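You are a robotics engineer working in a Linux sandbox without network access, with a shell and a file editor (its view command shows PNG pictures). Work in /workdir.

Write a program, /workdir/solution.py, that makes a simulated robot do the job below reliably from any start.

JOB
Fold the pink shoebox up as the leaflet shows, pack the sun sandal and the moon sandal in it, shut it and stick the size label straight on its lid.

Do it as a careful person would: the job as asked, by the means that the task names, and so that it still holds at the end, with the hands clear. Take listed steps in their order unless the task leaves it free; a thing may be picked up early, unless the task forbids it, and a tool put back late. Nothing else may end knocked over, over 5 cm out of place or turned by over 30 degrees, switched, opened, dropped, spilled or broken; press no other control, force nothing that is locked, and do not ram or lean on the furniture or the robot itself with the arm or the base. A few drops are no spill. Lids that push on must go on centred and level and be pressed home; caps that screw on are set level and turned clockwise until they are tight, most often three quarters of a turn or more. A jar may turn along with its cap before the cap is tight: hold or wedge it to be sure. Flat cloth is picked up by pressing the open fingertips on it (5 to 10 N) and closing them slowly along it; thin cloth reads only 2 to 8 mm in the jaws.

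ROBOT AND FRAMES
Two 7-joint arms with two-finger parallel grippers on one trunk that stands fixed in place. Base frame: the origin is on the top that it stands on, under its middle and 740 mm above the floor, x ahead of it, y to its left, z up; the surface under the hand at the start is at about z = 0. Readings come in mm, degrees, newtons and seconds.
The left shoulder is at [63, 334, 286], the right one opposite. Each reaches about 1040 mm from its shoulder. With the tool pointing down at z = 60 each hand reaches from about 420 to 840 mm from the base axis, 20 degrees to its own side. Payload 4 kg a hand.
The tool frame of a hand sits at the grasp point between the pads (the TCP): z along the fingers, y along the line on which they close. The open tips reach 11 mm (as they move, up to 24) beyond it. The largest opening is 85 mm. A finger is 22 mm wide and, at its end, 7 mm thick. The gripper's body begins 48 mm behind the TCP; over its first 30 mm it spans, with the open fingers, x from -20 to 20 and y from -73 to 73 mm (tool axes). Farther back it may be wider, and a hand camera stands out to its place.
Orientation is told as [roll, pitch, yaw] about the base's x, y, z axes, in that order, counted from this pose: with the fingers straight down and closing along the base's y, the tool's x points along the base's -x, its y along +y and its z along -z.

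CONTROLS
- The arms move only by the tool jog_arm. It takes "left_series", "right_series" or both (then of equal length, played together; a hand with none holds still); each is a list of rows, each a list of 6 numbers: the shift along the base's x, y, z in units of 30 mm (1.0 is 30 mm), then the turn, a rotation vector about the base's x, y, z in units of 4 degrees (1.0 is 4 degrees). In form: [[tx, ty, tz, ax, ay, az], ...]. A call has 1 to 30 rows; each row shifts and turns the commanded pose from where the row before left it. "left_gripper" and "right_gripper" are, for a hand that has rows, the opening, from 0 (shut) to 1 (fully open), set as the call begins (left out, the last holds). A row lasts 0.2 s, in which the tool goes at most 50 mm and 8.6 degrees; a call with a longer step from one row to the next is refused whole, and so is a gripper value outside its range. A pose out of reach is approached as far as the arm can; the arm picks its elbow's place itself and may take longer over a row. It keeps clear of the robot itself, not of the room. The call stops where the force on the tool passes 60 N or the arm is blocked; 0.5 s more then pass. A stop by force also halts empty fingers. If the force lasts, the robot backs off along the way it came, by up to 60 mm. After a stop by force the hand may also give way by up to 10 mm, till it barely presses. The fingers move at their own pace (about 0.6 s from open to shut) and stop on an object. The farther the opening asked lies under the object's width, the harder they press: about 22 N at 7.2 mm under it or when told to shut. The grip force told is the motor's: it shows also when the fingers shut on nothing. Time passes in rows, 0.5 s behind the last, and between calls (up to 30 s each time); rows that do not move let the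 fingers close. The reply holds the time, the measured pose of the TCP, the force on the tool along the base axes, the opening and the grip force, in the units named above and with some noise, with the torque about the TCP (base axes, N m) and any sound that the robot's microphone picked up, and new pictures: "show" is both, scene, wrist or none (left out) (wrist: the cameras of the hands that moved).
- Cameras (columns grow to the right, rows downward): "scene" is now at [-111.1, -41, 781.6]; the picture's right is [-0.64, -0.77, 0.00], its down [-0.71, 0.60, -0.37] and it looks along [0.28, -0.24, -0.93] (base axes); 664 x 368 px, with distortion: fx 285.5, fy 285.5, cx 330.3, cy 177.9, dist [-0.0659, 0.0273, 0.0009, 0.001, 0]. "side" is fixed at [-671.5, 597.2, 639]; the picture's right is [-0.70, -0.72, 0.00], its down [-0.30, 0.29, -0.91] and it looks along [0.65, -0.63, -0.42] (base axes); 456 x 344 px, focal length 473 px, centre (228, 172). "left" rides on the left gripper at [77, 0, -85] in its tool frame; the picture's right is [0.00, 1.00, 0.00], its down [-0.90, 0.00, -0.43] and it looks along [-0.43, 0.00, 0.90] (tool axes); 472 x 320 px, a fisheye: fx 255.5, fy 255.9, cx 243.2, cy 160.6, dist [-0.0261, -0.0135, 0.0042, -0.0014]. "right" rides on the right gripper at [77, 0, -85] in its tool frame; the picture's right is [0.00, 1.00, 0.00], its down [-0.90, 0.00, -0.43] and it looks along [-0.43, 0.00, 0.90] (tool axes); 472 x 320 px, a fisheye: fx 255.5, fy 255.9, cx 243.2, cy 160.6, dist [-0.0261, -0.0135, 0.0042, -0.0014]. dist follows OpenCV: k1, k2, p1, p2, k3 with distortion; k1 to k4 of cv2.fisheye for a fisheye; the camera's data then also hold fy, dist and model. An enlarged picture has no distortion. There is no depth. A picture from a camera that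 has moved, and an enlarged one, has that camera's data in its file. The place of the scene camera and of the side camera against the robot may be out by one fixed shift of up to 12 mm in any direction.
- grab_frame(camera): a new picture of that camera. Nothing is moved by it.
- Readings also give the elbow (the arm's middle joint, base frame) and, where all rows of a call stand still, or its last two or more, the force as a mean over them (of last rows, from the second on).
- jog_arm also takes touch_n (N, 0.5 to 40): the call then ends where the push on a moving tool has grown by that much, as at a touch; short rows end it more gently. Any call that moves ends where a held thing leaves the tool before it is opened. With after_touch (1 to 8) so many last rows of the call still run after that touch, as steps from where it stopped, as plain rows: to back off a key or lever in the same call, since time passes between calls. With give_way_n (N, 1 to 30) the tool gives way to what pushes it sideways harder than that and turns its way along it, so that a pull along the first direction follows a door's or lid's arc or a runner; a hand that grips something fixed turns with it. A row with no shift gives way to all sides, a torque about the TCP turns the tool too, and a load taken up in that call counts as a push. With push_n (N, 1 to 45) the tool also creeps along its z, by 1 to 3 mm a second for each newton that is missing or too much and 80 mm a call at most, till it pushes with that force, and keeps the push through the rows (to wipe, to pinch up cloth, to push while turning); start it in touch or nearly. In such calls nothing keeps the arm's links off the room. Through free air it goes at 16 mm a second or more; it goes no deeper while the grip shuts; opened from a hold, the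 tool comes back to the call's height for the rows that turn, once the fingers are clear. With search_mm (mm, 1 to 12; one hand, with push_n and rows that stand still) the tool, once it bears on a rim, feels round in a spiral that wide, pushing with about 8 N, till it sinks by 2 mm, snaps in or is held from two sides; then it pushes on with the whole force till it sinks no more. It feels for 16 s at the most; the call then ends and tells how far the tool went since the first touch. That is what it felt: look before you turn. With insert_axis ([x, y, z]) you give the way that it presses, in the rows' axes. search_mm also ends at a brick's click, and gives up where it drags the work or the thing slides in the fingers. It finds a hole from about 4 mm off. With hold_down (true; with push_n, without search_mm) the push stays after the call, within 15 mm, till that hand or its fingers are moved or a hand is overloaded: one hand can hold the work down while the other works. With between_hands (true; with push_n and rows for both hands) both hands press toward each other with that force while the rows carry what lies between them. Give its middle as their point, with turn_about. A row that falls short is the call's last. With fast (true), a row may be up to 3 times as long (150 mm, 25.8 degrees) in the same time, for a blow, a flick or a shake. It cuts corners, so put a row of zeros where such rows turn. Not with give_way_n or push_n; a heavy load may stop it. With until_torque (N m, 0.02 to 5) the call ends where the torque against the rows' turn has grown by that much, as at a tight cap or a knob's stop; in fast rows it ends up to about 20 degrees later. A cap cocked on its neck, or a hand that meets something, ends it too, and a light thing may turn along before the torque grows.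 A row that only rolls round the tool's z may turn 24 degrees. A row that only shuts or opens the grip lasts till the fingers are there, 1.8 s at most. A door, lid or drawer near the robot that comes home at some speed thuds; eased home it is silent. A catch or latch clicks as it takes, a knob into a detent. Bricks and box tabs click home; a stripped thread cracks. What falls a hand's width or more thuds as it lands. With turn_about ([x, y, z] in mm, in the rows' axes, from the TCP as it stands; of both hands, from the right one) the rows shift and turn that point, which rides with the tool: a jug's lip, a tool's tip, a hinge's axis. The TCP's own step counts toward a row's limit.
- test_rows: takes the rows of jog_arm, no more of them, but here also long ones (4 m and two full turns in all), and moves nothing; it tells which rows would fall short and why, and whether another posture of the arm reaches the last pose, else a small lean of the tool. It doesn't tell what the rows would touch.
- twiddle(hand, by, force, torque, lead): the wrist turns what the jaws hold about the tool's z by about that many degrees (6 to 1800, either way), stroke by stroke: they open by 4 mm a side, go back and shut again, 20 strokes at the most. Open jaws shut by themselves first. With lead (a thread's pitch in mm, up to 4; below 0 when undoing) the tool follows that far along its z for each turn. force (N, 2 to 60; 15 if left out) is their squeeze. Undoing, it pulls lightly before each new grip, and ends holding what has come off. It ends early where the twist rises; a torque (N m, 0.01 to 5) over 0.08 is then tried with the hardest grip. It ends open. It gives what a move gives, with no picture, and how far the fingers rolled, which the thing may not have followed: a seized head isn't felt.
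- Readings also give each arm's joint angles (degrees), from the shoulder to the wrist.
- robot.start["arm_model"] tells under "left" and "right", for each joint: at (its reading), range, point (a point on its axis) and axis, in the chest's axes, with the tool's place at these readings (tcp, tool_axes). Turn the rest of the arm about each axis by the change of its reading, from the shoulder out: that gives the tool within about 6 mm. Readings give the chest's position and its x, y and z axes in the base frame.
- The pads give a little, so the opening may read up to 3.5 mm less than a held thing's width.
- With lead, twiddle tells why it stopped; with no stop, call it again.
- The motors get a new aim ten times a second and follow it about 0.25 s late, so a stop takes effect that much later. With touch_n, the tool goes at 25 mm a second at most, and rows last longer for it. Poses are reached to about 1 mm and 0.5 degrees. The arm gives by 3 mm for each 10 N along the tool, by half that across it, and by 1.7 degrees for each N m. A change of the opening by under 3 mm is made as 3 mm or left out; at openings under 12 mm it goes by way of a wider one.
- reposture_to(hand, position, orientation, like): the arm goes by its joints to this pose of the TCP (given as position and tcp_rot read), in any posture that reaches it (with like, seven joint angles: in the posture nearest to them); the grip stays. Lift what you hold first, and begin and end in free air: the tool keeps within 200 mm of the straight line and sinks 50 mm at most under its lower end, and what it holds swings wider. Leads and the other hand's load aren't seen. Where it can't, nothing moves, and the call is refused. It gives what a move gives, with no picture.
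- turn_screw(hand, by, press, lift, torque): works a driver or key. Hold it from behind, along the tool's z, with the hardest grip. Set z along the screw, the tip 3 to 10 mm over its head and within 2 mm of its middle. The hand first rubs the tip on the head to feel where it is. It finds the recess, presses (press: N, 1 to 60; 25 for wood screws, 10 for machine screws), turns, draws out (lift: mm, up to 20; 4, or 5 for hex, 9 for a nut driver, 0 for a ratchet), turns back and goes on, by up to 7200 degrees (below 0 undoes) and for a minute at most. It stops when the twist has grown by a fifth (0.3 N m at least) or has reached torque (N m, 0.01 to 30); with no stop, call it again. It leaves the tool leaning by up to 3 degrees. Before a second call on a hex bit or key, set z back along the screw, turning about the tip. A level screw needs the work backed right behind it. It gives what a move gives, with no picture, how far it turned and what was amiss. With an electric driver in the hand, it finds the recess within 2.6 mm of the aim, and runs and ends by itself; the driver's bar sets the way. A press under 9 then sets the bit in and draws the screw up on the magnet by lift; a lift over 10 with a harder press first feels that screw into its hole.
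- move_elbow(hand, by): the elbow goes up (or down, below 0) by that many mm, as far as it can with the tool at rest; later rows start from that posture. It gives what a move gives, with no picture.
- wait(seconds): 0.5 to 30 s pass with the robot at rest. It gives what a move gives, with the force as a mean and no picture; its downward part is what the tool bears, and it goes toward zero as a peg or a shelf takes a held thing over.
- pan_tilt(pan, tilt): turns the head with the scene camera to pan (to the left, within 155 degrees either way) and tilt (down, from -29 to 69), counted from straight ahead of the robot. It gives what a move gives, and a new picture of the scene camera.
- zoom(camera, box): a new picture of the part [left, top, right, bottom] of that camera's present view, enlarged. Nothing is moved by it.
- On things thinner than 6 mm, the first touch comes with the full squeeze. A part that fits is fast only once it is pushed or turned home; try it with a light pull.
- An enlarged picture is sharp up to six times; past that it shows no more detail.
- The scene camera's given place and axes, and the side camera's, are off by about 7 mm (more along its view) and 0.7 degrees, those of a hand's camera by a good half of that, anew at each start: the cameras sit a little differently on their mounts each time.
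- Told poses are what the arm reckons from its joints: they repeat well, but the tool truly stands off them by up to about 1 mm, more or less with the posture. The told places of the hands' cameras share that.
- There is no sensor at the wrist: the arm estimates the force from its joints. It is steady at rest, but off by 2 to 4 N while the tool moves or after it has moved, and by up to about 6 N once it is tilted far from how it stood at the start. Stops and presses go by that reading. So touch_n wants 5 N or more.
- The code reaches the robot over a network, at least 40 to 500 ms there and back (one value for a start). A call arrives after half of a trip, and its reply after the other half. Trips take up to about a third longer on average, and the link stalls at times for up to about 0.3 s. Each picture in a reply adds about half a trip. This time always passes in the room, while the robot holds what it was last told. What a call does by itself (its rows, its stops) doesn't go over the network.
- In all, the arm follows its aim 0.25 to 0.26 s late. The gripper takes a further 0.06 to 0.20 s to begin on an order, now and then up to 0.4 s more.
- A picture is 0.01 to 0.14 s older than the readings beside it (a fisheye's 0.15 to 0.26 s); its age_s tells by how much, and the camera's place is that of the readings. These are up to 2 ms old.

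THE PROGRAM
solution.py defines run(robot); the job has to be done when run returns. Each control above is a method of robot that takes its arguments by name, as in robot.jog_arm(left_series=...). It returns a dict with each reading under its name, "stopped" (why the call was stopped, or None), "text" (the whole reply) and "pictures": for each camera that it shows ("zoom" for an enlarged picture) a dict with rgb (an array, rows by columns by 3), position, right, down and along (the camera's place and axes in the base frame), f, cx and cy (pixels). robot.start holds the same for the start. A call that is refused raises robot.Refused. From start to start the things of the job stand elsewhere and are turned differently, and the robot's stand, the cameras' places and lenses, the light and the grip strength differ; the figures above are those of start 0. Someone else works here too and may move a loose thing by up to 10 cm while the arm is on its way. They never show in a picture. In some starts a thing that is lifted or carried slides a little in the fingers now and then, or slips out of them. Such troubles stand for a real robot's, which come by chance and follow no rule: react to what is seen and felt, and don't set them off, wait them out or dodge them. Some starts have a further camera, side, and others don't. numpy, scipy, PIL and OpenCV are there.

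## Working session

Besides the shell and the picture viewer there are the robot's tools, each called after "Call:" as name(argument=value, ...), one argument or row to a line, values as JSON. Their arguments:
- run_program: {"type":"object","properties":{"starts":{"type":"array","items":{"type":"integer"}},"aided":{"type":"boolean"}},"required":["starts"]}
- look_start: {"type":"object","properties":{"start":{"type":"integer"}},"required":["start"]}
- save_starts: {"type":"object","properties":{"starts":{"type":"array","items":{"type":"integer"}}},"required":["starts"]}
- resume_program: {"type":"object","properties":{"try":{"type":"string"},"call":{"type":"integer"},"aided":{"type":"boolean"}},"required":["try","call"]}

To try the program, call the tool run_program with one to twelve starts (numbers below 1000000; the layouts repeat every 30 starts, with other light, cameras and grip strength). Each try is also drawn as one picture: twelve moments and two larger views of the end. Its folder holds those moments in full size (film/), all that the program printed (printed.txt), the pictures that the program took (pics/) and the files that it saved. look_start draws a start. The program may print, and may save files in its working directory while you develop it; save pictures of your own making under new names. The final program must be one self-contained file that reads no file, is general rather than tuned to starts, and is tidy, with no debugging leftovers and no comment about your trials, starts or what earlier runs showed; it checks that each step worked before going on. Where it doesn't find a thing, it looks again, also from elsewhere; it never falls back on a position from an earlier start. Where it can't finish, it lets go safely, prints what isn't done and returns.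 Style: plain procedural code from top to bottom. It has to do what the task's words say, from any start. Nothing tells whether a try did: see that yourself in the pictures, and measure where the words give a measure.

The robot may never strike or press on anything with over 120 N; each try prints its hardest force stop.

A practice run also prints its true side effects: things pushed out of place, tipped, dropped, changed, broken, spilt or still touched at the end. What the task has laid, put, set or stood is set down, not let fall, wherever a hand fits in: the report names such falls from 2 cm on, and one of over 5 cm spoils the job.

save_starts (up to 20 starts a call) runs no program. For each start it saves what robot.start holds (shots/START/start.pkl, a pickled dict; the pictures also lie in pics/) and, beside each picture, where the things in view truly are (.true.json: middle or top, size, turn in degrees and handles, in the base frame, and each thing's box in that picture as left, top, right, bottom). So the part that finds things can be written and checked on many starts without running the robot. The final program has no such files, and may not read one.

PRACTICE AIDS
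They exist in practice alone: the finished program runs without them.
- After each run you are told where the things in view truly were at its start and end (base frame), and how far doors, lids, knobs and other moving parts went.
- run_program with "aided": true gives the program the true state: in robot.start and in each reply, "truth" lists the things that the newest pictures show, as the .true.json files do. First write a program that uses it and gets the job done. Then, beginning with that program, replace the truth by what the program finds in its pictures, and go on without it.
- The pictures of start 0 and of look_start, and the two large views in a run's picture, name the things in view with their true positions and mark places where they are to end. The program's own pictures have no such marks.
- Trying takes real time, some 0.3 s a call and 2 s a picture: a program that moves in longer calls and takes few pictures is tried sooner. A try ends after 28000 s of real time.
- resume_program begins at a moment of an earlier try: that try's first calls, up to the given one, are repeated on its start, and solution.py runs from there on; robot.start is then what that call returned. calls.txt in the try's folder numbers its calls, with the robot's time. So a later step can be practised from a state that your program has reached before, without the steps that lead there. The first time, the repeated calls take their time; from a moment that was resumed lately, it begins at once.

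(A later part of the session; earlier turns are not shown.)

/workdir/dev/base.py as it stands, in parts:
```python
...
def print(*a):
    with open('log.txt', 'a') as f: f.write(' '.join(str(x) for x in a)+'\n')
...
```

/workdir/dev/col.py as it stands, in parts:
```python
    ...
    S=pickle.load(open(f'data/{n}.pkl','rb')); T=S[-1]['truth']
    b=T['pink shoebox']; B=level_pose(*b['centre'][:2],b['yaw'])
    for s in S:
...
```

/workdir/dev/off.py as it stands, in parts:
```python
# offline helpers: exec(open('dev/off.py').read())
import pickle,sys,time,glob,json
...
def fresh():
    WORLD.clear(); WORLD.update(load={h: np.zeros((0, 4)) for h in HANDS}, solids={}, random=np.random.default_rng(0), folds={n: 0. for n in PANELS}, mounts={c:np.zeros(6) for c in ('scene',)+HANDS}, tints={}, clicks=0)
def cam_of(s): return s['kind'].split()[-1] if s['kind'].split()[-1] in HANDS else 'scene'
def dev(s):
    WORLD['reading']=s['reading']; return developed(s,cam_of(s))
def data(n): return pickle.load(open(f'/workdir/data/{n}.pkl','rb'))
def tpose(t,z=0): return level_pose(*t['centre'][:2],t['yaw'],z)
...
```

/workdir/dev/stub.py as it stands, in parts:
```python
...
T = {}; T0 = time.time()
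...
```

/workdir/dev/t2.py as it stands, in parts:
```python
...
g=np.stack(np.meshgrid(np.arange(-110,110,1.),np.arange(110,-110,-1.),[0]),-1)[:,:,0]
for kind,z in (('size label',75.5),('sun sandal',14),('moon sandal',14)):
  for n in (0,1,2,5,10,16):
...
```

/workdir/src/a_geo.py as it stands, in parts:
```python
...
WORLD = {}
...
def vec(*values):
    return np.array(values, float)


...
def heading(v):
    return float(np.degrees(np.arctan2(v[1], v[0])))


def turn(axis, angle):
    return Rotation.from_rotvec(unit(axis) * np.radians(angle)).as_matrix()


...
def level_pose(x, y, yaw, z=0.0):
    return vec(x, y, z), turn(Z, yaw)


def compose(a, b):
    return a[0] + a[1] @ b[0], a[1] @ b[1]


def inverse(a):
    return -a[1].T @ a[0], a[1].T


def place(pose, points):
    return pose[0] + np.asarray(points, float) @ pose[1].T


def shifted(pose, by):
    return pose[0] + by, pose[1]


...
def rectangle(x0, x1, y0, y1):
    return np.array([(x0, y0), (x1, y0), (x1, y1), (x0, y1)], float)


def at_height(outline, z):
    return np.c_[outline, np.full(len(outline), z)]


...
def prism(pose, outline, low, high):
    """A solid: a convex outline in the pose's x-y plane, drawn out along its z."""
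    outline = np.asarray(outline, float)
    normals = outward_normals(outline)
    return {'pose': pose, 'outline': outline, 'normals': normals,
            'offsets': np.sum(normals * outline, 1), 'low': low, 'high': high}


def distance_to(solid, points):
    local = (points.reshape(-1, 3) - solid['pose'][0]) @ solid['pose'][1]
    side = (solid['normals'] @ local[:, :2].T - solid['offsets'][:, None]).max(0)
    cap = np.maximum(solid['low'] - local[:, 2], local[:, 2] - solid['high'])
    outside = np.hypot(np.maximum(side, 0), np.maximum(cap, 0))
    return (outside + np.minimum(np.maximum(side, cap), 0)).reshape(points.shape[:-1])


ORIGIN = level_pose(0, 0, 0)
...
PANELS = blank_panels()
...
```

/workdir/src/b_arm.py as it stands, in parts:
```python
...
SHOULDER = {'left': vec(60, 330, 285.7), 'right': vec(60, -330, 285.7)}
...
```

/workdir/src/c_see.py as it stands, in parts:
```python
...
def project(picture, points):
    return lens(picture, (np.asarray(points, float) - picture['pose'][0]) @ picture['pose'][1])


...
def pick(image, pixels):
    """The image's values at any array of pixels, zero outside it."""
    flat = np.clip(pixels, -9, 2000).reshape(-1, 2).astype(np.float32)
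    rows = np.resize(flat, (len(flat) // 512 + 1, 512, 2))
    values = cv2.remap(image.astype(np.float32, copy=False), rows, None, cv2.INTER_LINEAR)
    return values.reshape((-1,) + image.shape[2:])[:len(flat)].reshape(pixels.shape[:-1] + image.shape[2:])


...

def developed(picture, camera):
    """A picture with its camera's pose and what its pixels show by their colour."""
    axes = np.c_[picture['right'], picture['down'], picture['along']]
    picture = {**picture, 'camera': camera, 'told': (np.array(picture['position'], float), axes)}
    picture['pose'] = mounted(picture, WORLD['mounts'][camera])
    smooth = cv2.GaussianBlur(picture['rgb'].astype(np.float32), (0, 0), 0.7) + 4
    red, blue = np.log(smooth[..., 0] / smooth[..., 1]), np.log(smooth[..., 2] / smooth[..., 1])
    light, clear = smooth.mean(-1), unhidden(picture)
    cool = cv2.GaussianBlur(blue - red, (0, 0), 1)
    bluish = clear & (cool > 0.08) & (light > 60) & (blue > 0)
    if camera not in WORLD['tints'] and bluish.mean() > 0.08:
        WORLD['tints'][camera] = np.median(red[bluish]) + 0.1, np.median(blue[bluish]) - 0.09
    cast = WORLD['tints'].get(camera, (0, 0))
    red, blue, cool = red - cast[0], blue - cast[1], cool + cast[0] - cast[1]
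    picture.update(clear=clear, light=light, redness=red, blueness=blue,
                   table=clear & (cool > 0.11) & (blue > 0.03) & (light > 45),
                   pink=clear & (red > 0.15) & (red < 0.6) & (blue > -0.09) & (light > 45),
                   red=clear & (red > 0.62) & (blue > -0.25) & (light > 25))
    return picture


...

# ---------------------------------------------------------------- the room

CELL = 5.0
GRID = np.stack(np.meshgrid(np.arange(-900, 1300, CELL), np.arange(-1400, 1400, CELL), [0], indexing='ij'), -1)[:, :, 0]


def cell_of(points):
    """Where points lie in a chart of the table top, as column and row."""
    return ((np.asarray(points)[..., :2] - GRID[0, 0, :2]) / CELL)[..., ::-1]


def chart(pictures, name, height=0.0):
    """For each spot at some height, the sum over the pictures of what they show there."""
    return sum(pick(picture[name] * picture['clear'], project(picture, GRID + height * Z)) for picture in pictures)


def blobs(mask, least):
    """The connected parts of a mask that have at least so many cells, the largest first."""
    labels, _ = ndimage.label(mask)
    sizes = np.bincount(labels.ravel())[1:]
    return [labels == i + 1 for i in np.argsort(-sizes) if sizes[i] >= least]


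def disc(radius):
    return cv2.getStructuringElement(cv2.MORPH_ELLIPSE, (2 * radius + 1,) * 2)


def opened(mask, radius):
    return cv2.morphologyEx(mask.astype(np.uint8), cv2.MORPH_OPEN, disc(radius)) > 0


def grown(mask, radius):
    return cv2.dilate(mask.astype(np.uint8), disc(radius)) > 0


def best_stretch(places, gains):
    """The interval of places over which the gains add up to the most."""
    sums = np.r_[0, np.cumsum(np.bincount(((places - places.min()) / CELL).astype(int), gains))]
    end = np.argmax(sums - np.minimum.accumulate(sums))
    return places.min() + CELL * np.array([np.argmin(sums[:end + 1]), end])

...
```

View /workdir/pics/a.png

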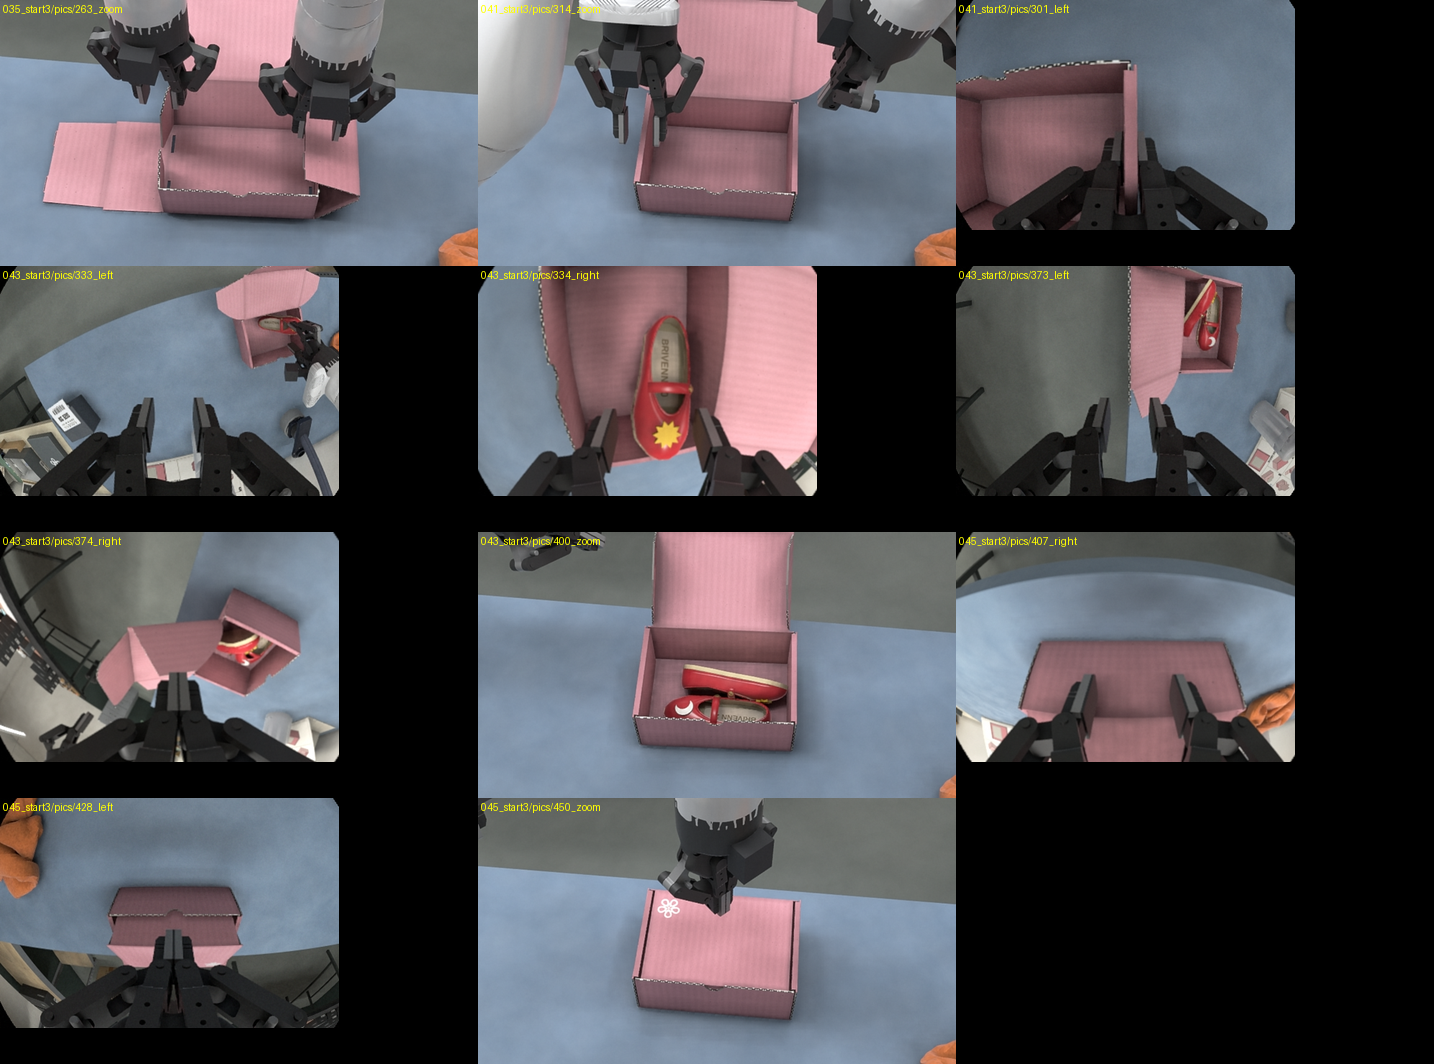

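```bash
cd /workdir && python3 - <<'E'
s=open('src/c_see.py').read()
s=s[:s.index('# ---------------------------------------------------------------- the room')]
s=s.replace("""    picture.update(clear=clear, light=light, redness=red, blueness=blue,
                   table=clear & (cool > 0.11) & (blue > 0.03) & (light > 45),
                   pink=clear & (red > 0.15) & (red < 0.6) & (blue > -0.09) & (light > 45),
                   red=clear & (red > 0.62) & (blue > -0.25) & (light > 25))
""","""    table = clear & (cool > 0.11) & (blue > 0.03) & (light > 45)
    usual = np.median(light[table]) if table.mean() > 0.02 else 125
    grey = clear & (np.abs(red) < 0.15) & (np.abs(blue) < 0.15)
    picture.update(clear=clear, light=light, table=table & (light > 0.6 * usual) & (light < 1.45 * usual),
                   pink=clear & (red > 0.15) & (red < 0.6) & (blue > -0.09) & (light > 45),
                   red=clear & (red > 0.62) & (blue > -0.25) & (light > 25),
                   yellow=clear & (red < 0.45) & (blue < -0.25 - red),
                   white=grey & (light > 1.3 * usual), dark=grey & (light < 0.72 * usual))
""")
s+='''# ---------------------------------------------------------------- the room

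def patch(middle, half, cell):
    """A square grid of points round a middle, rows along y and columns along x."""
    steps = np.arange(-half, half + cell / 2, cell)
    return middle + np.stack(np.meshgrid(steps, steps, [0]), -1)[:, :, 0]


CELL = 5.0
GRID = patch(vec(150, 0, 0), 1350, CELL)
SANDALS = ('sun sandal', 'moon sandal')
SANDAL = np.array([(s * x, s * y) for s in (1, -1) for x, y in
                   ((63, 6), (55, 16), (30, 22), (-30, 22), (-55, 16), (-63, 6))], float)
LABEL, FEEDER, FEEDER_TOP = rectangle(-46, 46, -46, 46), rectangle(-60, 60, -22, 96), 75.5


def cell_of(points, grid=GRID):
    """Where points lie in a chart, as column and row."""
    return (np.asarray(points)[..., :2] - grid[0, 0, :2]) / (grid[0, 1, 0] - grid[0, 0, 0])


def chart(pictures, names, grid=GRID):
    """For each name and each point of a grid, the share of the pictures seeing the point that show this there."""
    sums = sum(np.array([pick(picture[name], pixels) for name in ('clear',) + names])
               for picture in pictures for pixels in [project(picture, grid)])
    return sums[1:] / np.maximum(sums[0], 1)


def covered(outlines, pose=ORIGIN, grid=GRID):
    """The cells of a grid that lie under some outlines."""
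    mask = np.zeros(grid.shape[:2], np.uint8)
    for outline in outlines:
        corners = cell_of(place(pose, at_height(outline, 0)), grid)
        cv2.fillPoly(mask, [np.round(16 * corners).astype(np.int32)], 1, shift=4)
    return mask > 0


def best_match(grid, parts, yaws):
    """The level pose in which parts, each some outlines and a chart of gains, gather the most, and that sum."""
    cell = grid[0, 1, 0] - grid[0, 0, 0]
    size = max(np.linalg.norm(outline, axis=1).max() for outlines, _ in parts for outline in outlines)
    stamp, best = patch(np.zeros(3), cell * np.ceil(size / cell), cell), (ORIGIN, -np.inf)
    for yaw in yaws:
        sums = sum(cv2.filter2D(np.float32(gains), -1, np.float32(covered(outlines, level_pose(0, 0, yaw), stamp)),
                                borderType=cv2.BORDER_CONSTANT) for outlines, gains in parts) * cell ** 2
        if sums.max() > best[1]:
            best = (grid.reshape(-1, 3)[np.argmax(sums)], turn(Z, yaw)), sums.max()
    return best


def disc(radius):
    return cv2.getStructuringElement(cv2.MORPH_ELLIPSE, (2 * int(radius / CELL) + 1,) * 2)


def opened(mask, radius):
    return cv2.morphologyEx(mask.astype(np.uint8), cv2.MORPH_OPEN, disc(radius)) > 0


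def grown(mask, radius):
    return cv2.dilate(mask.astype(np.uint8), disc(radius)) > 0


def best_stretch(places, gains):
    """The interval of places over which the gains add up to the most."""
    sums = np.r_[0, np.cumsum(np.bincount(((places - places.min()) / CELL).astype(int), gains))]
    end = np.argmax(sums - np.minimum.accumulate(sums))
    return places.min() + CELL * np.array([np.argmin(sums[:end + 1]), end])


def find_table(top, seen):
    """The table's middle, with x along its length, and its half length and half depth."""
    labels, _ = ndimage.label(opened(top, 15))
    cells = GRID[(np.bincount(labels.ravel()) > 1500)[labels] & (labels > 0)]
    if not len(cells):
        raise RuntimeError('the table is not to be seen')
    _, sizes, yaw = cv2.minAreaRect(cells[:, :2].astype(np.float32))
    axes = turn(Z, yaw + 90 * (sizes[0] < sizes[1]))
    local, gains = GRID @ axes, np.where(top, 1, -0.3 * seen)
    spans = [np.percentile(cells @ axes[:, 0], (0, 100)), None]
    for i in (1, 0, 1):
        inside = (local[..., 1 - i] > spans[1 - i][0]) & (local[..., 1 - i] < spans[1 - i][1])
        spans[i] = best_stretch(local[inside, i], gains[inside])
    return (axes @ vec(*np.mean(spans, 1), 0), axes), *np.diff(spans)[:, 0] / 2


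def yaw_of(pose):
    return heading(pose[1][:, 0])


def map_room(pictures):
    """Find the table, the leaflet at its back, the walls round it and all else that lies on it."""
    seen, blue, pink, light = chart(pictures, ('clear', 'table', 'pink', 'light'))
    seen, top = seen > 0.5, (blue > 0.6 / len(pictures)) | opened(pink > 0.3, 65)
    table, length, depth = find_table(top, seen)
    outline = rectangle(-length, length, -depth, depth)
    gains = np.where(covered([outline], table) & ~top, seen, -1.0)
    foot = rectangle(-212, 212, -97, 97)
    leaflet, _ = best_match(GRID, [([foot], gains), ([rectangle(-212, 212, -170, -97)], top)],
                            yaw_of(table) + np.r_[-21:22:3, 159:202:3])
    table = compose(table, level_pose(0, 0, 180 * (place(inverse(table), leaflet[0])[1] < 0)))
    solids = WORLD['solids']
    solids['leaflet'] = prism(compose(leaflet, (0 * X, np.c_[Y, Z, X])), [(-100, 0), (100, 0), (0, 275)], -215, 215)
    solids['wall'] = prism(table, rectangle(-3000, 3000, depth, 3000), -700, 2000)
    solids['aisle'] = prism(table, rectangle(-3000, 3000, -3000, -depth - 450), -700, 2000)
    for end in (1, -1):
        beyond = light[seen & covered([rectangle(length + 40, length + 300, -depth + 50, depth) * (end, 1)], table)]
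        low = len(beyond) > 500 and np.percentile(beyond, 15) < 0.6 * np.percentile(beyond, 90)
        solids['end', end] = prism(table, rectangle(length + 300 * low, 3000, -3000, 3000) * (end, 1), -700, 2000)
        solids['next table', end] = prism(table, rectangle(length, 3000, -depth, 3000) * (end, 1), -700, 90)
    WORLD['table'] = prism(table, outline, -1000, 1000)
    WORLD['bare'] = top


def find_blank(pictures):
    grid = GRID[::2, ::2]
    seen, pink = chart(pictures, ('clear', 'pink'), grid)
    pose, area = best_match(grid, [([panel[3] for panel in PANELS.values()], 2 * pink - seen)], range(0, 360, 3))
    return pose if area > 40000 else None


def find_sandals(pictures, grid=GRID):
    """Up to two sandals in a grid: each one's pose and the area of yellow on it."""
    red, yellow, blue, pink = chart(pictures, ('red', 'yellow', 'table', 'pink'), grid + 14 * Z)
    gains, found = np.where(distance_to(WORLD['table'], grid) < 0, red + yellow - 0.5 * (blue + pink), 0), []
    for _ in SANDALS:
        pose, _ = best_match(grid, [([SANDAL], gains)], range(0, 180, 10))
        pose, area = best_match(grid, [([SANDAL], gains)], yaw_of(pose) + np.arange(-6, 7, 2))
        if area > 900:
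            under = covered([SANDAL], pose, grid)
            found.append((pose, yellow[under].mean()))
            gains[under] = -0.5
    return found


def find_label(pictures, grid=GRID):
    """The label on its feeder: a white square with the feeder's dark top behind it."""
    white, dark, blue = chart(pictures, ('white', 'dark', 'table'), grid + FEEDER_TOP * Z)
    parts = [([LABEL], 2 * white - blue), ([1.5 * LABEL], -white), ([rectangle(-58, 58, 48, 94)], dark - blue)]
    pose, _ = best_match(grid, parts, range(0, 360, 10))
    pose, area = best_match(grid, parts, yaw_of(pose) + np.arange(-6, 7, 2))
    return shifted(pose, FEEDER_TOP * Z) if area > 5000 and distance_to(WORLD['table'], pose[0]) < 0 else None
'''
open('src/c_see.py','w').write(s)
E
cat > dev/t1.py <<'E'
exec(open('dev/off.py').read())
def err(p,t,m=360,o=0):
    if p is None or t is None: return '   -   '
    return f"{np.linalg.norm(p[0][:2]-t['centre'][:2]):3.0f}/{(yaw_of(p)-t['yaw']-o+m/2)%m-m/2:3.0f}"
_bm=best_match
def best_match(*a):
    global AREA; r=_bm(*a); AREA=r[1]; return r
for n in range(30):
    fresh(); S=data(n); t=time.time(); P=[dev(s) for s in S[1:4]]; T=S[-1]['truth']
    map_room(P); lf=compose(WORLD['solids']['leaflet']['pose'],inverse((0 * X, np.c_[Y, Z, X])))
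    o=[f'{n:2}','leaf',err(lf,T.get('leaflet')),[int(abs(WORLD['solids']['end',e]['outline'][0,0])-abs(WORLD['solids']['next table',e]['outline'][0,0])) for e in (1,-1)]]
    o+=['blank',err(find_blank(P),T['pink shoebox']),int(AREA/1000)]
    ss=sorted(find_sandals(P),key=lambda s:-s[1]); o+=[f"{err(s[0],T[k],180,90)} y{s[1]:.3f}" for s,k in zip(ss,SANDALS)]+[int(AREA)]
    o+=['label',err(find_label(P),T['size label']),int(AREA)]
    for s in S:
        k=s['kind'].rsplit(' ',1)[0]
        if k=='size label': o+=['H',err(find_label([dev(s)],patch(tpose(T[k])[0],170,2)),T[k]),int(AREA)]
        if k=='sun sandal':
            q=min(find_sandals([dev(s)],patch(tpose(T[k])[0],170,2)),key=lambda q:np.linalg.norm(q[0][0]-T[k]['centre'])); o+=['H',err(q[0],T[k],180,90),f'y{q[1]:.3f}']
    print(*o,f'{time.time()-t:.0f}s')
E
python3 dev/t1.py
```

```text
 0 leaf  22/ -2 [300, 0] blank  14/  0 101   4/ -3 y0.049   5/ -4 y0.000 1031 label    -    9087 H   2/ -1 y0.057 H   3/  1 11992 4s
 1 leaf  18/  0 [300, 0] blank  11/  1 83 886 label  19/ 87 11530 H   0/ -1 y0.057 H   4/ -1 11861 4s
 2 leaf   4/  0 [300, 0] blank   7/  2 94   9/ -5 y0.034   2/  5 y0.000 1063 label   6/ -2 11261 H   2/ -3 y0.058 H   4/  0 11127 4s
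 3 leaf    -    [300, 0] blank  16/ -2 82  17/  3 y0.040 420 label 553/ -7 8301 4s
 4 leaf  19/ -2 [300, 0] blank  18/  1 102  13/ -5 y0.045 796 label  13/  6 10984 H   6/  1 y0.058 H   4/  0 11908 4s
 5 leaf  11/  0 [300, 0] blank   0/  0 90  16/  1 y0.039   4/  0 y0.000 1325 label   9/ 91 11550 H   2/ -3 y0.058 H   0/  1 11671 4s
 6 leaf   7/  1 [300, 0] blank  12/  1 98  14/  0 y0.046  10/ -2 y0.000 1055 label  15/ 90 11685 H   6/  0 y0.054 H   2/  0 7954 4s
 7 leaf   6/ -1 [300, 0] blank   8/  0 101   9/ -1 y0.051 371 label    -    9125 H   6/ -3 y0.062 H   8/ -2 12421 4s
 8 leaf  10/ -0 [300, 0] blank  15/  1 100   8/  1 y0.045   2/  2 y0.000 1578 label  10/ 91 12822 H   4/ -3 y0.061 H   4/  1 12224 4s
 9 leaf    -    [0, 0] blank  33/  0 55  19/ -5 y0.048 888 label  33/ 94 8594 3s
10 leaf  28/  1 [300, 0] blank  20/  2 113 168/-64 y0.000 889 label    -    10235 H   3/ -4 y0.057 H   4/ -2 10835 4s
11 leaf  32/  1 [300, 0] blank   4/ -1 72  12/  3 y0.043   2/ -2 y0.000 1196 label    -    11594 H   8/ -1 y0.059 H   6/ -1 7071 4s
12 leaf   8/ -1 [300, 0] blank   7/  1 101   9/ -9 y0.042   7/  6 y0.000 1056 label  12/ 75 10310 H   0/ -3 y0.057 H   4/  1 6775 4s
13 leaf  10/ -0 [300, 0] blank   7/  2 72   8/ -7 y0.046   9/ -2 y0.000 915 label  11/ 88 12584 H   9/ -1 y0.060 H   8/  0 12019 4s
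14 leaf   5/ -1 [300, 0] blank   8/  1 96   9/  2 y0.050  11/  1 y0.000 1114 label    -    8506 H   6/  0 y0.065 H   2/ -1 11369 4s
15 leaf  23/ -1 [300, 0] blank  27/  1 74 795 label    -    9779 H   4/ -2 y0.058 H   2/  1 6899 4s
16 leaf  14/  1 [300, 0] blank   3/ -0 99 210/-43 y0.000 0 label   1/  1 10953 H   8/ -3 y0.054 H   3/ -1 10825 4s
17 leaf  19/  2 [300, 0] blank  13/  2 86 570 label    -    10544 H   3/ -2 y0.056 H   8/ -2 10602 4s
18 leaf   6/  0 [300, 0] blank   9/ -0 105   9/ -5 y0.048  17/ -3 y0.000 1237 label    -    10597 H   0/ -1 y0.057 H   6/  1 7350 4s
19 leaf    -    [300, 0] blank  12/  0 102 724 label  17/ 87 10710 4s
20 leaf    -    [0, 0] blank  18/  1 83  11/  2 y0.036 860 label 456/ 19 9021 4s
21 leaf  16/ -0 [300, 0] blank  12/ -1 75   1/ -4 y0.048   5/  3 y0.000 1081 label  13/ 78 11188 H   6/  0 y0.052 H   2/  0 10019 4s
22 leaf  21/ -0 [300, 0] blank  13/ -0 98  17/ -6 y0.051   9/  2 y0.000 1372 label   7/  1 11691 H   3/ -4 y0.055 H   7/ -1 12164 4s
23 leaf  30/ -4 [300, 0] blank   8/ -1 82   7/  3 y0.040  10/  3 y0.000 1455 label    -    10717 H   4/ -3 y0.059 H   4/ -2 11577 4s
24 leaf   8/ -1 [300, 0] blank   4/ -0 103   8/  5 y0.043   7/ -2 y0.000 1311 label   1/ 89 12495 H   6/ -1 y0.054 H   8/ -1 8035 4s
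25 leaf  16/ -2 [300, 0] blank  14/  0 81 849 label   8/  9 11540 H   8/ -6 y0.058 H   4/  1 11639 4s
26 leaf  43/ -2 [300, 0] blank  21/  0 92 218/-80 y0.000 853 label    -    11236 H   4/ -2 y0.053 H   4/  0 11937 4s
27 leaf  12/ -0 [300, 0] blank   8/ -1 99  11/  0 y0.039   6/ -3 y0.000 1396 label    -    10532 H   7/  0 y0.056 H   3/  1 11271 4s
28 leaf  16/ -0 [300, 0] blank  14/  1 86  10/  0 y0.039   3/ -1 y0.000 921 label    -    10187 H   6/ -2 y0.052 H   6/ -0 11635 4s
29 leaf  35/ -1 [300, 0] blank  17/  0 106 169/  2 y0.000 651 label    -    10458 H   0/ -2 y0.054 H   2/  1 6450 4s
```

```bash
cd /workdir && python3 - <<'E'
s=open('src/c_see.py').read()
s=s.replace("""    grey = clear & (np.abs(red) < 0.15) & (np.abs(blue) < 0.15)
""","""    plain = clear & ~silhouette(picture, WORLD['poster'])
    grey = plain & (np.abs(red) < 0.15) & (np.abs(blue) < 0.15)
""")
s=s.replace("picture.update(clear=clear, light=light,","picture.update(clear=clear, plain=plain, light=light,")
s=s.replace("red=clear & (red > 0.62) & (blue > -0.25) & (light > 25)","red=plain & (red > 0.56) & (blue > -0.22) & (light > 25)")
s=s.replace("light < 0.72 * usual","light < 0.82 * usual").replace("table & (light > 0.6 * usual)","table & (light > 0.7 * usual)")
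s=s.replace('''def developed(picture, camera):''','''def along_edges(corners, count):
    """Points at even steps along each edge of a polygon."""
    shares = np.arange(count)[:, None] / count
    return (corners[:, None] + shares * (np.roll(corners, -1, 0) - corners)[:, None]).reshape(-1, corners.shape[1])


def silhouette(picture, faces):
    """The pixels that some flat faces cover."""
    mask = np.zeros(picture['rgb'].shape[:2], np.uint8)
    for face in faces:
        points = along_edges(face, 8)
        ahead = (points - picture['pose'][0]) @ picture['pose'][1][:, 2] > 0
        if ahead.sum() > 2:
            cv2.fillPoly(mask, [np.round(16 * project(picture, points[ahead])).astype(np.int32)], 1, shift=4)
    return mask > 0


def developed(picture, camera):''')
s=s.replace('''    sums = sum(np.array([pick(picture[name], pixels) for name in ('clear',) + names])
               for picture in pictures for pixels in [project(picture, grid)])
    return sums[1:] / np.maximum(sums[0], 1)
''','''    sums = 0
    for picture in pictures:
        pixels, sharpness = project(picture, grid), picture['f'] ** 2 / np.sum((grid - picture['pose'][0]) ** 2, -1)
        sums += sharpness * np.array([pick(picture[name], pixels) for name in ('clear',) + names])
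    return sums[1:] / np.maximum(sums[0], 0.01)
''')
s=s.replace("light=light,","light=light * clear,")
s=s.replace("    solids['wall'] =","""    WORLD['poster'] = [place(leaflet, [(-225, y, 0), (225, y, 0), (225, 0, 280), (-225, 0, 280)]) for y in (-90, 90)]
    solids['wall'] =""")
s=s.replace("""    WORLD['bare'] = top
""","""    WORLD['bare'] = top | np.any([np.linalg.norm(GRID - foot * (1, 1, 0), axis=-1) < 110
                                  for foot in (vec(20, 0, 0), vec(-70, 0, 0), *SHOULDER.values())], 0)
    mark_bare(top)


def mark_bare(cells):
    \"\"\"Note cells as free of clutter, and for every cell how far off the nearest clutter is.\"\"\"
    WORLD['bare'] |= cells
    clutter = opened(covered([WORLD['table']['outline']], WORLD['table']['pose']) & ~WORLD['bare'], 15)
    WORLD['elbow room'] = CELL * cv2.distanceTransform(np.uint8(~clutter), cv2.DIST_L2, 5)
""")
s=s.replace("""    parts = [([LABEL], 2 * white - blue),""","""    white = np.where(distance_to(WORLD['table'], grid) < 0, white, 0)
    parts = [([LABEL], 2 * white - blue),""").replace(" if area > 5000 and distance_to(WORLD['table'], pose[0]) < 0 else None"," if area > 7000 else None")
s=s.replace("if area > 900:","if area > 600:")
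open('src/c_see.py','w').write(s)
E
sed -i "s/tints={}, clicks=0/tints={}, clicks=0, poster=[]/" dev/off.py
python3 dev/t1.py | cut -c1-150
```

```text
 0 leaf  22/ -2 [300, 0] blank  14/  0 101   4/ -3 y0.049   5/ -4 y0.000 1213 label    -    6800 H   2/  1 y0.057 H   3/  1 12152 4s
 1 leaf  16/  0 [300, 0] blank  11/  1 84  20/ -1 y0.037  13/  7 y0.000 843 label  19/ 87 11972 H   0/ -1 y0.057 H   4/ -1 12128 4s
 2 leaf   4/  0 [300, 0] blank   3/ -1 94   9/ -3 y0.033   2/  5 y0.000 1440 label   6/  2 11882 H   2/ -3 y0.058 H   4/  0 11319 4s
 3 leaf    -    [0, 0] blank  16/ -2 82  17/  3 y0.040  14/  3 y0.000 658 label 556/  7 8339 4s
 4 leaf  19/ -2 [300, 0] blank  18/  1 102  13/ -5 y0.045  10/  4 y0.000 1072 label  13/  0 11522 H   6/  1 y0.058 H   4/  0 12095 4s
 5 leaf   6/  2 [300, 0] blank   0/  0 91  16/  1 y0.039   4/  0 y0.000 1499 label   9/ 91 11838 H   3/  1 y0.058 H   0/  1 11825 4s
 6 leaf   7/  1 [300, 0] blank  12/  1 99  18/ -2 y0.040  10/  0 y0.000 1254 label  15/ 90 12192 H   6/  0 y0.054 H   2/  0 11678 4s
 7 leaf   6/ -1 [300, 0] blank   8/  0 102   4/ -1 y0.049   2/ -6 y0.000 646 label  19/ 90 7971 H   6/ -3 y0.062 H   8/ -2 12594 4s
 8 leaf  10/ -0 [300, 0] blank  15/  1 101   8/  1 y0.045   5/  2 y0.000 1807 label  10/ 91 13104 H   4/ -3 y0.061 H   4/  1 12370 4s
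 9 leaf    -    [0, 0] blank  33/  0 57  19/ -5 y0.048  20/ -1 y0.000 1133 label  33/ 80 10145 3s
10 leaf  18/  1 [300, 0] blank  20/  2 113  21/  0 y0.038  18/ -2 y0.000 1060 label  31/  0 10287 H   3/ -4 y0.057 H   4/ -2 11751 4s
11 leaf  25/  1 [300, 0] blank   4/ -1 73  12/  3 y0.043   9/ -4 y0.000 1282 label   4/ 11 11435 H   8/ -1 y0.059 H   6/ -1 11820 4s
12 leaf   8/ -1 [300, 0] blank   7/  1 102   9/ -9 y0.042   7/  4 y0.000 1203 label   7/  5 11485 H   0/ -3 y0.057 H   4/  1 11381 4s
13 leaf   3/ -0 [300, 0] blank   7/  2 73   8/ -7 y0.046   9/ -6 y0.000 1170 label   8/ 88 13049 H   9/ -1 y0.060 H   8/  0 12084 4s
14 leaf   5/ -1 [300, 0] blank   8/  1 97   4/  2 y0.050  11/  1 y0.000 1326 label    -    6800 H   6/  0 y0.065 H   2/ -1 11535 4s
15 leaf  23/  1 [300, 0] blank  27/  1 75  23/-12 y0.047  15/ -5 y0.000 783 label   9/ 31 9689 H   4/ -2 y0.058 H   2/ -1 11276 4s
16 leaf  14/  1 [300, 0] blank   3/ -0 100 210/-43 y0.000 0 label   1/  1 11449 H   8/ -3 y0.054 H   3/ -1 11181 4s
17 leaf  19/  1 [300, 0] blank  13/  2 87  13/  6 y0.036  11/ -8 y0.000 749 label  10/ 10 9967 H   3/ -2 y0.056 H   8/ -2 10676 4s
18 leaf   3/  0 [300, 0] blank   9/ -0 105   9/ -3 y0.047  11/ -3 y0.000 1468 label   4/  9 12733 H   0/ -1 y0.057 H   6/  1 11081 4s
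19 leaf    -    [0, 0] blank  12/  0 103   7/ -2 y0.036  17/ 11 y0.000 681 label  21/ 67 11164 4s
20 leaf    -    [0, 0] blank  18/  1 84  11/  2 y0.036   5/  4 y0.000 1083 label  27/ 11 12173 4s
21 leaf  16/ -0 [300, 0] blank  12/ -1 75   1/ -8 y0.047   1/ -7 y0.000 1325 label  13/ 78 12386 H   4/ -2 y0.052 H   2/  0 11558 4s
22 leaf  21/ -0 [300, 0] blank  13/ -0 98  17/ -6 y0.051   9/  4 y0.000 1553 label   7/  3 12272 H   2/ -4 y0.055 H   7/ -1 12356 4s
23 leaf  30/ -4 [300, 0] blank   8/ -1 82   7/  3 y0.040   7/  3 y0.000 1585 label   6/  6 10929 H   4/ -3 y0.059 H   4/ -0 11801 4s
24 leaf   8/ -1 [300, 0] blank   4/ -0 103   8/  5 y0.043   7/ -2 y0.000 1566 label   1/ 89 12883 H   6/ -1 y0.054 H   8/ -1 11117 4s
25 leaf   9/ -2 [300, 0] blank  14/  0 82  23/-30 y0.037   6/  3 y0.000 907 label   8/  9 11763 H   8/ -6 y0.058 H   4/  1 11773 4s
26 leaf  36/ -2 [300, 0] blank  21/  0 93   6/  8 y0.041   7/  4 y0.000 1036 label   8/ 74 10290 H   4/ -2 y0.053 H   4/  0 11995 4s
27 leaf  12/ -0 [300, 0] blank   8/ -1 100   6/  0 y0.039   6/ -3 y0.000 1603 label   2/  9 12388 H   7/  0 y0.056 H   3/  1 11469 4s
28 leaf  16/ -0 [300, 0] blank  14/  1 87  10/  0 y0.039   3/ -1 y0.000 1141 label   7/ 52 10267 H   6/ -2 y0.052 H   4/ -0 11761 4s
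29 leaf  31/ -2 [300, 0] blank  17/  0 106   7/  8 y0.038  12/ 10 y0.000 741 label   6/ 69 9017 H   0/ -2 y0.054 H   2/  1 11327 4s
```

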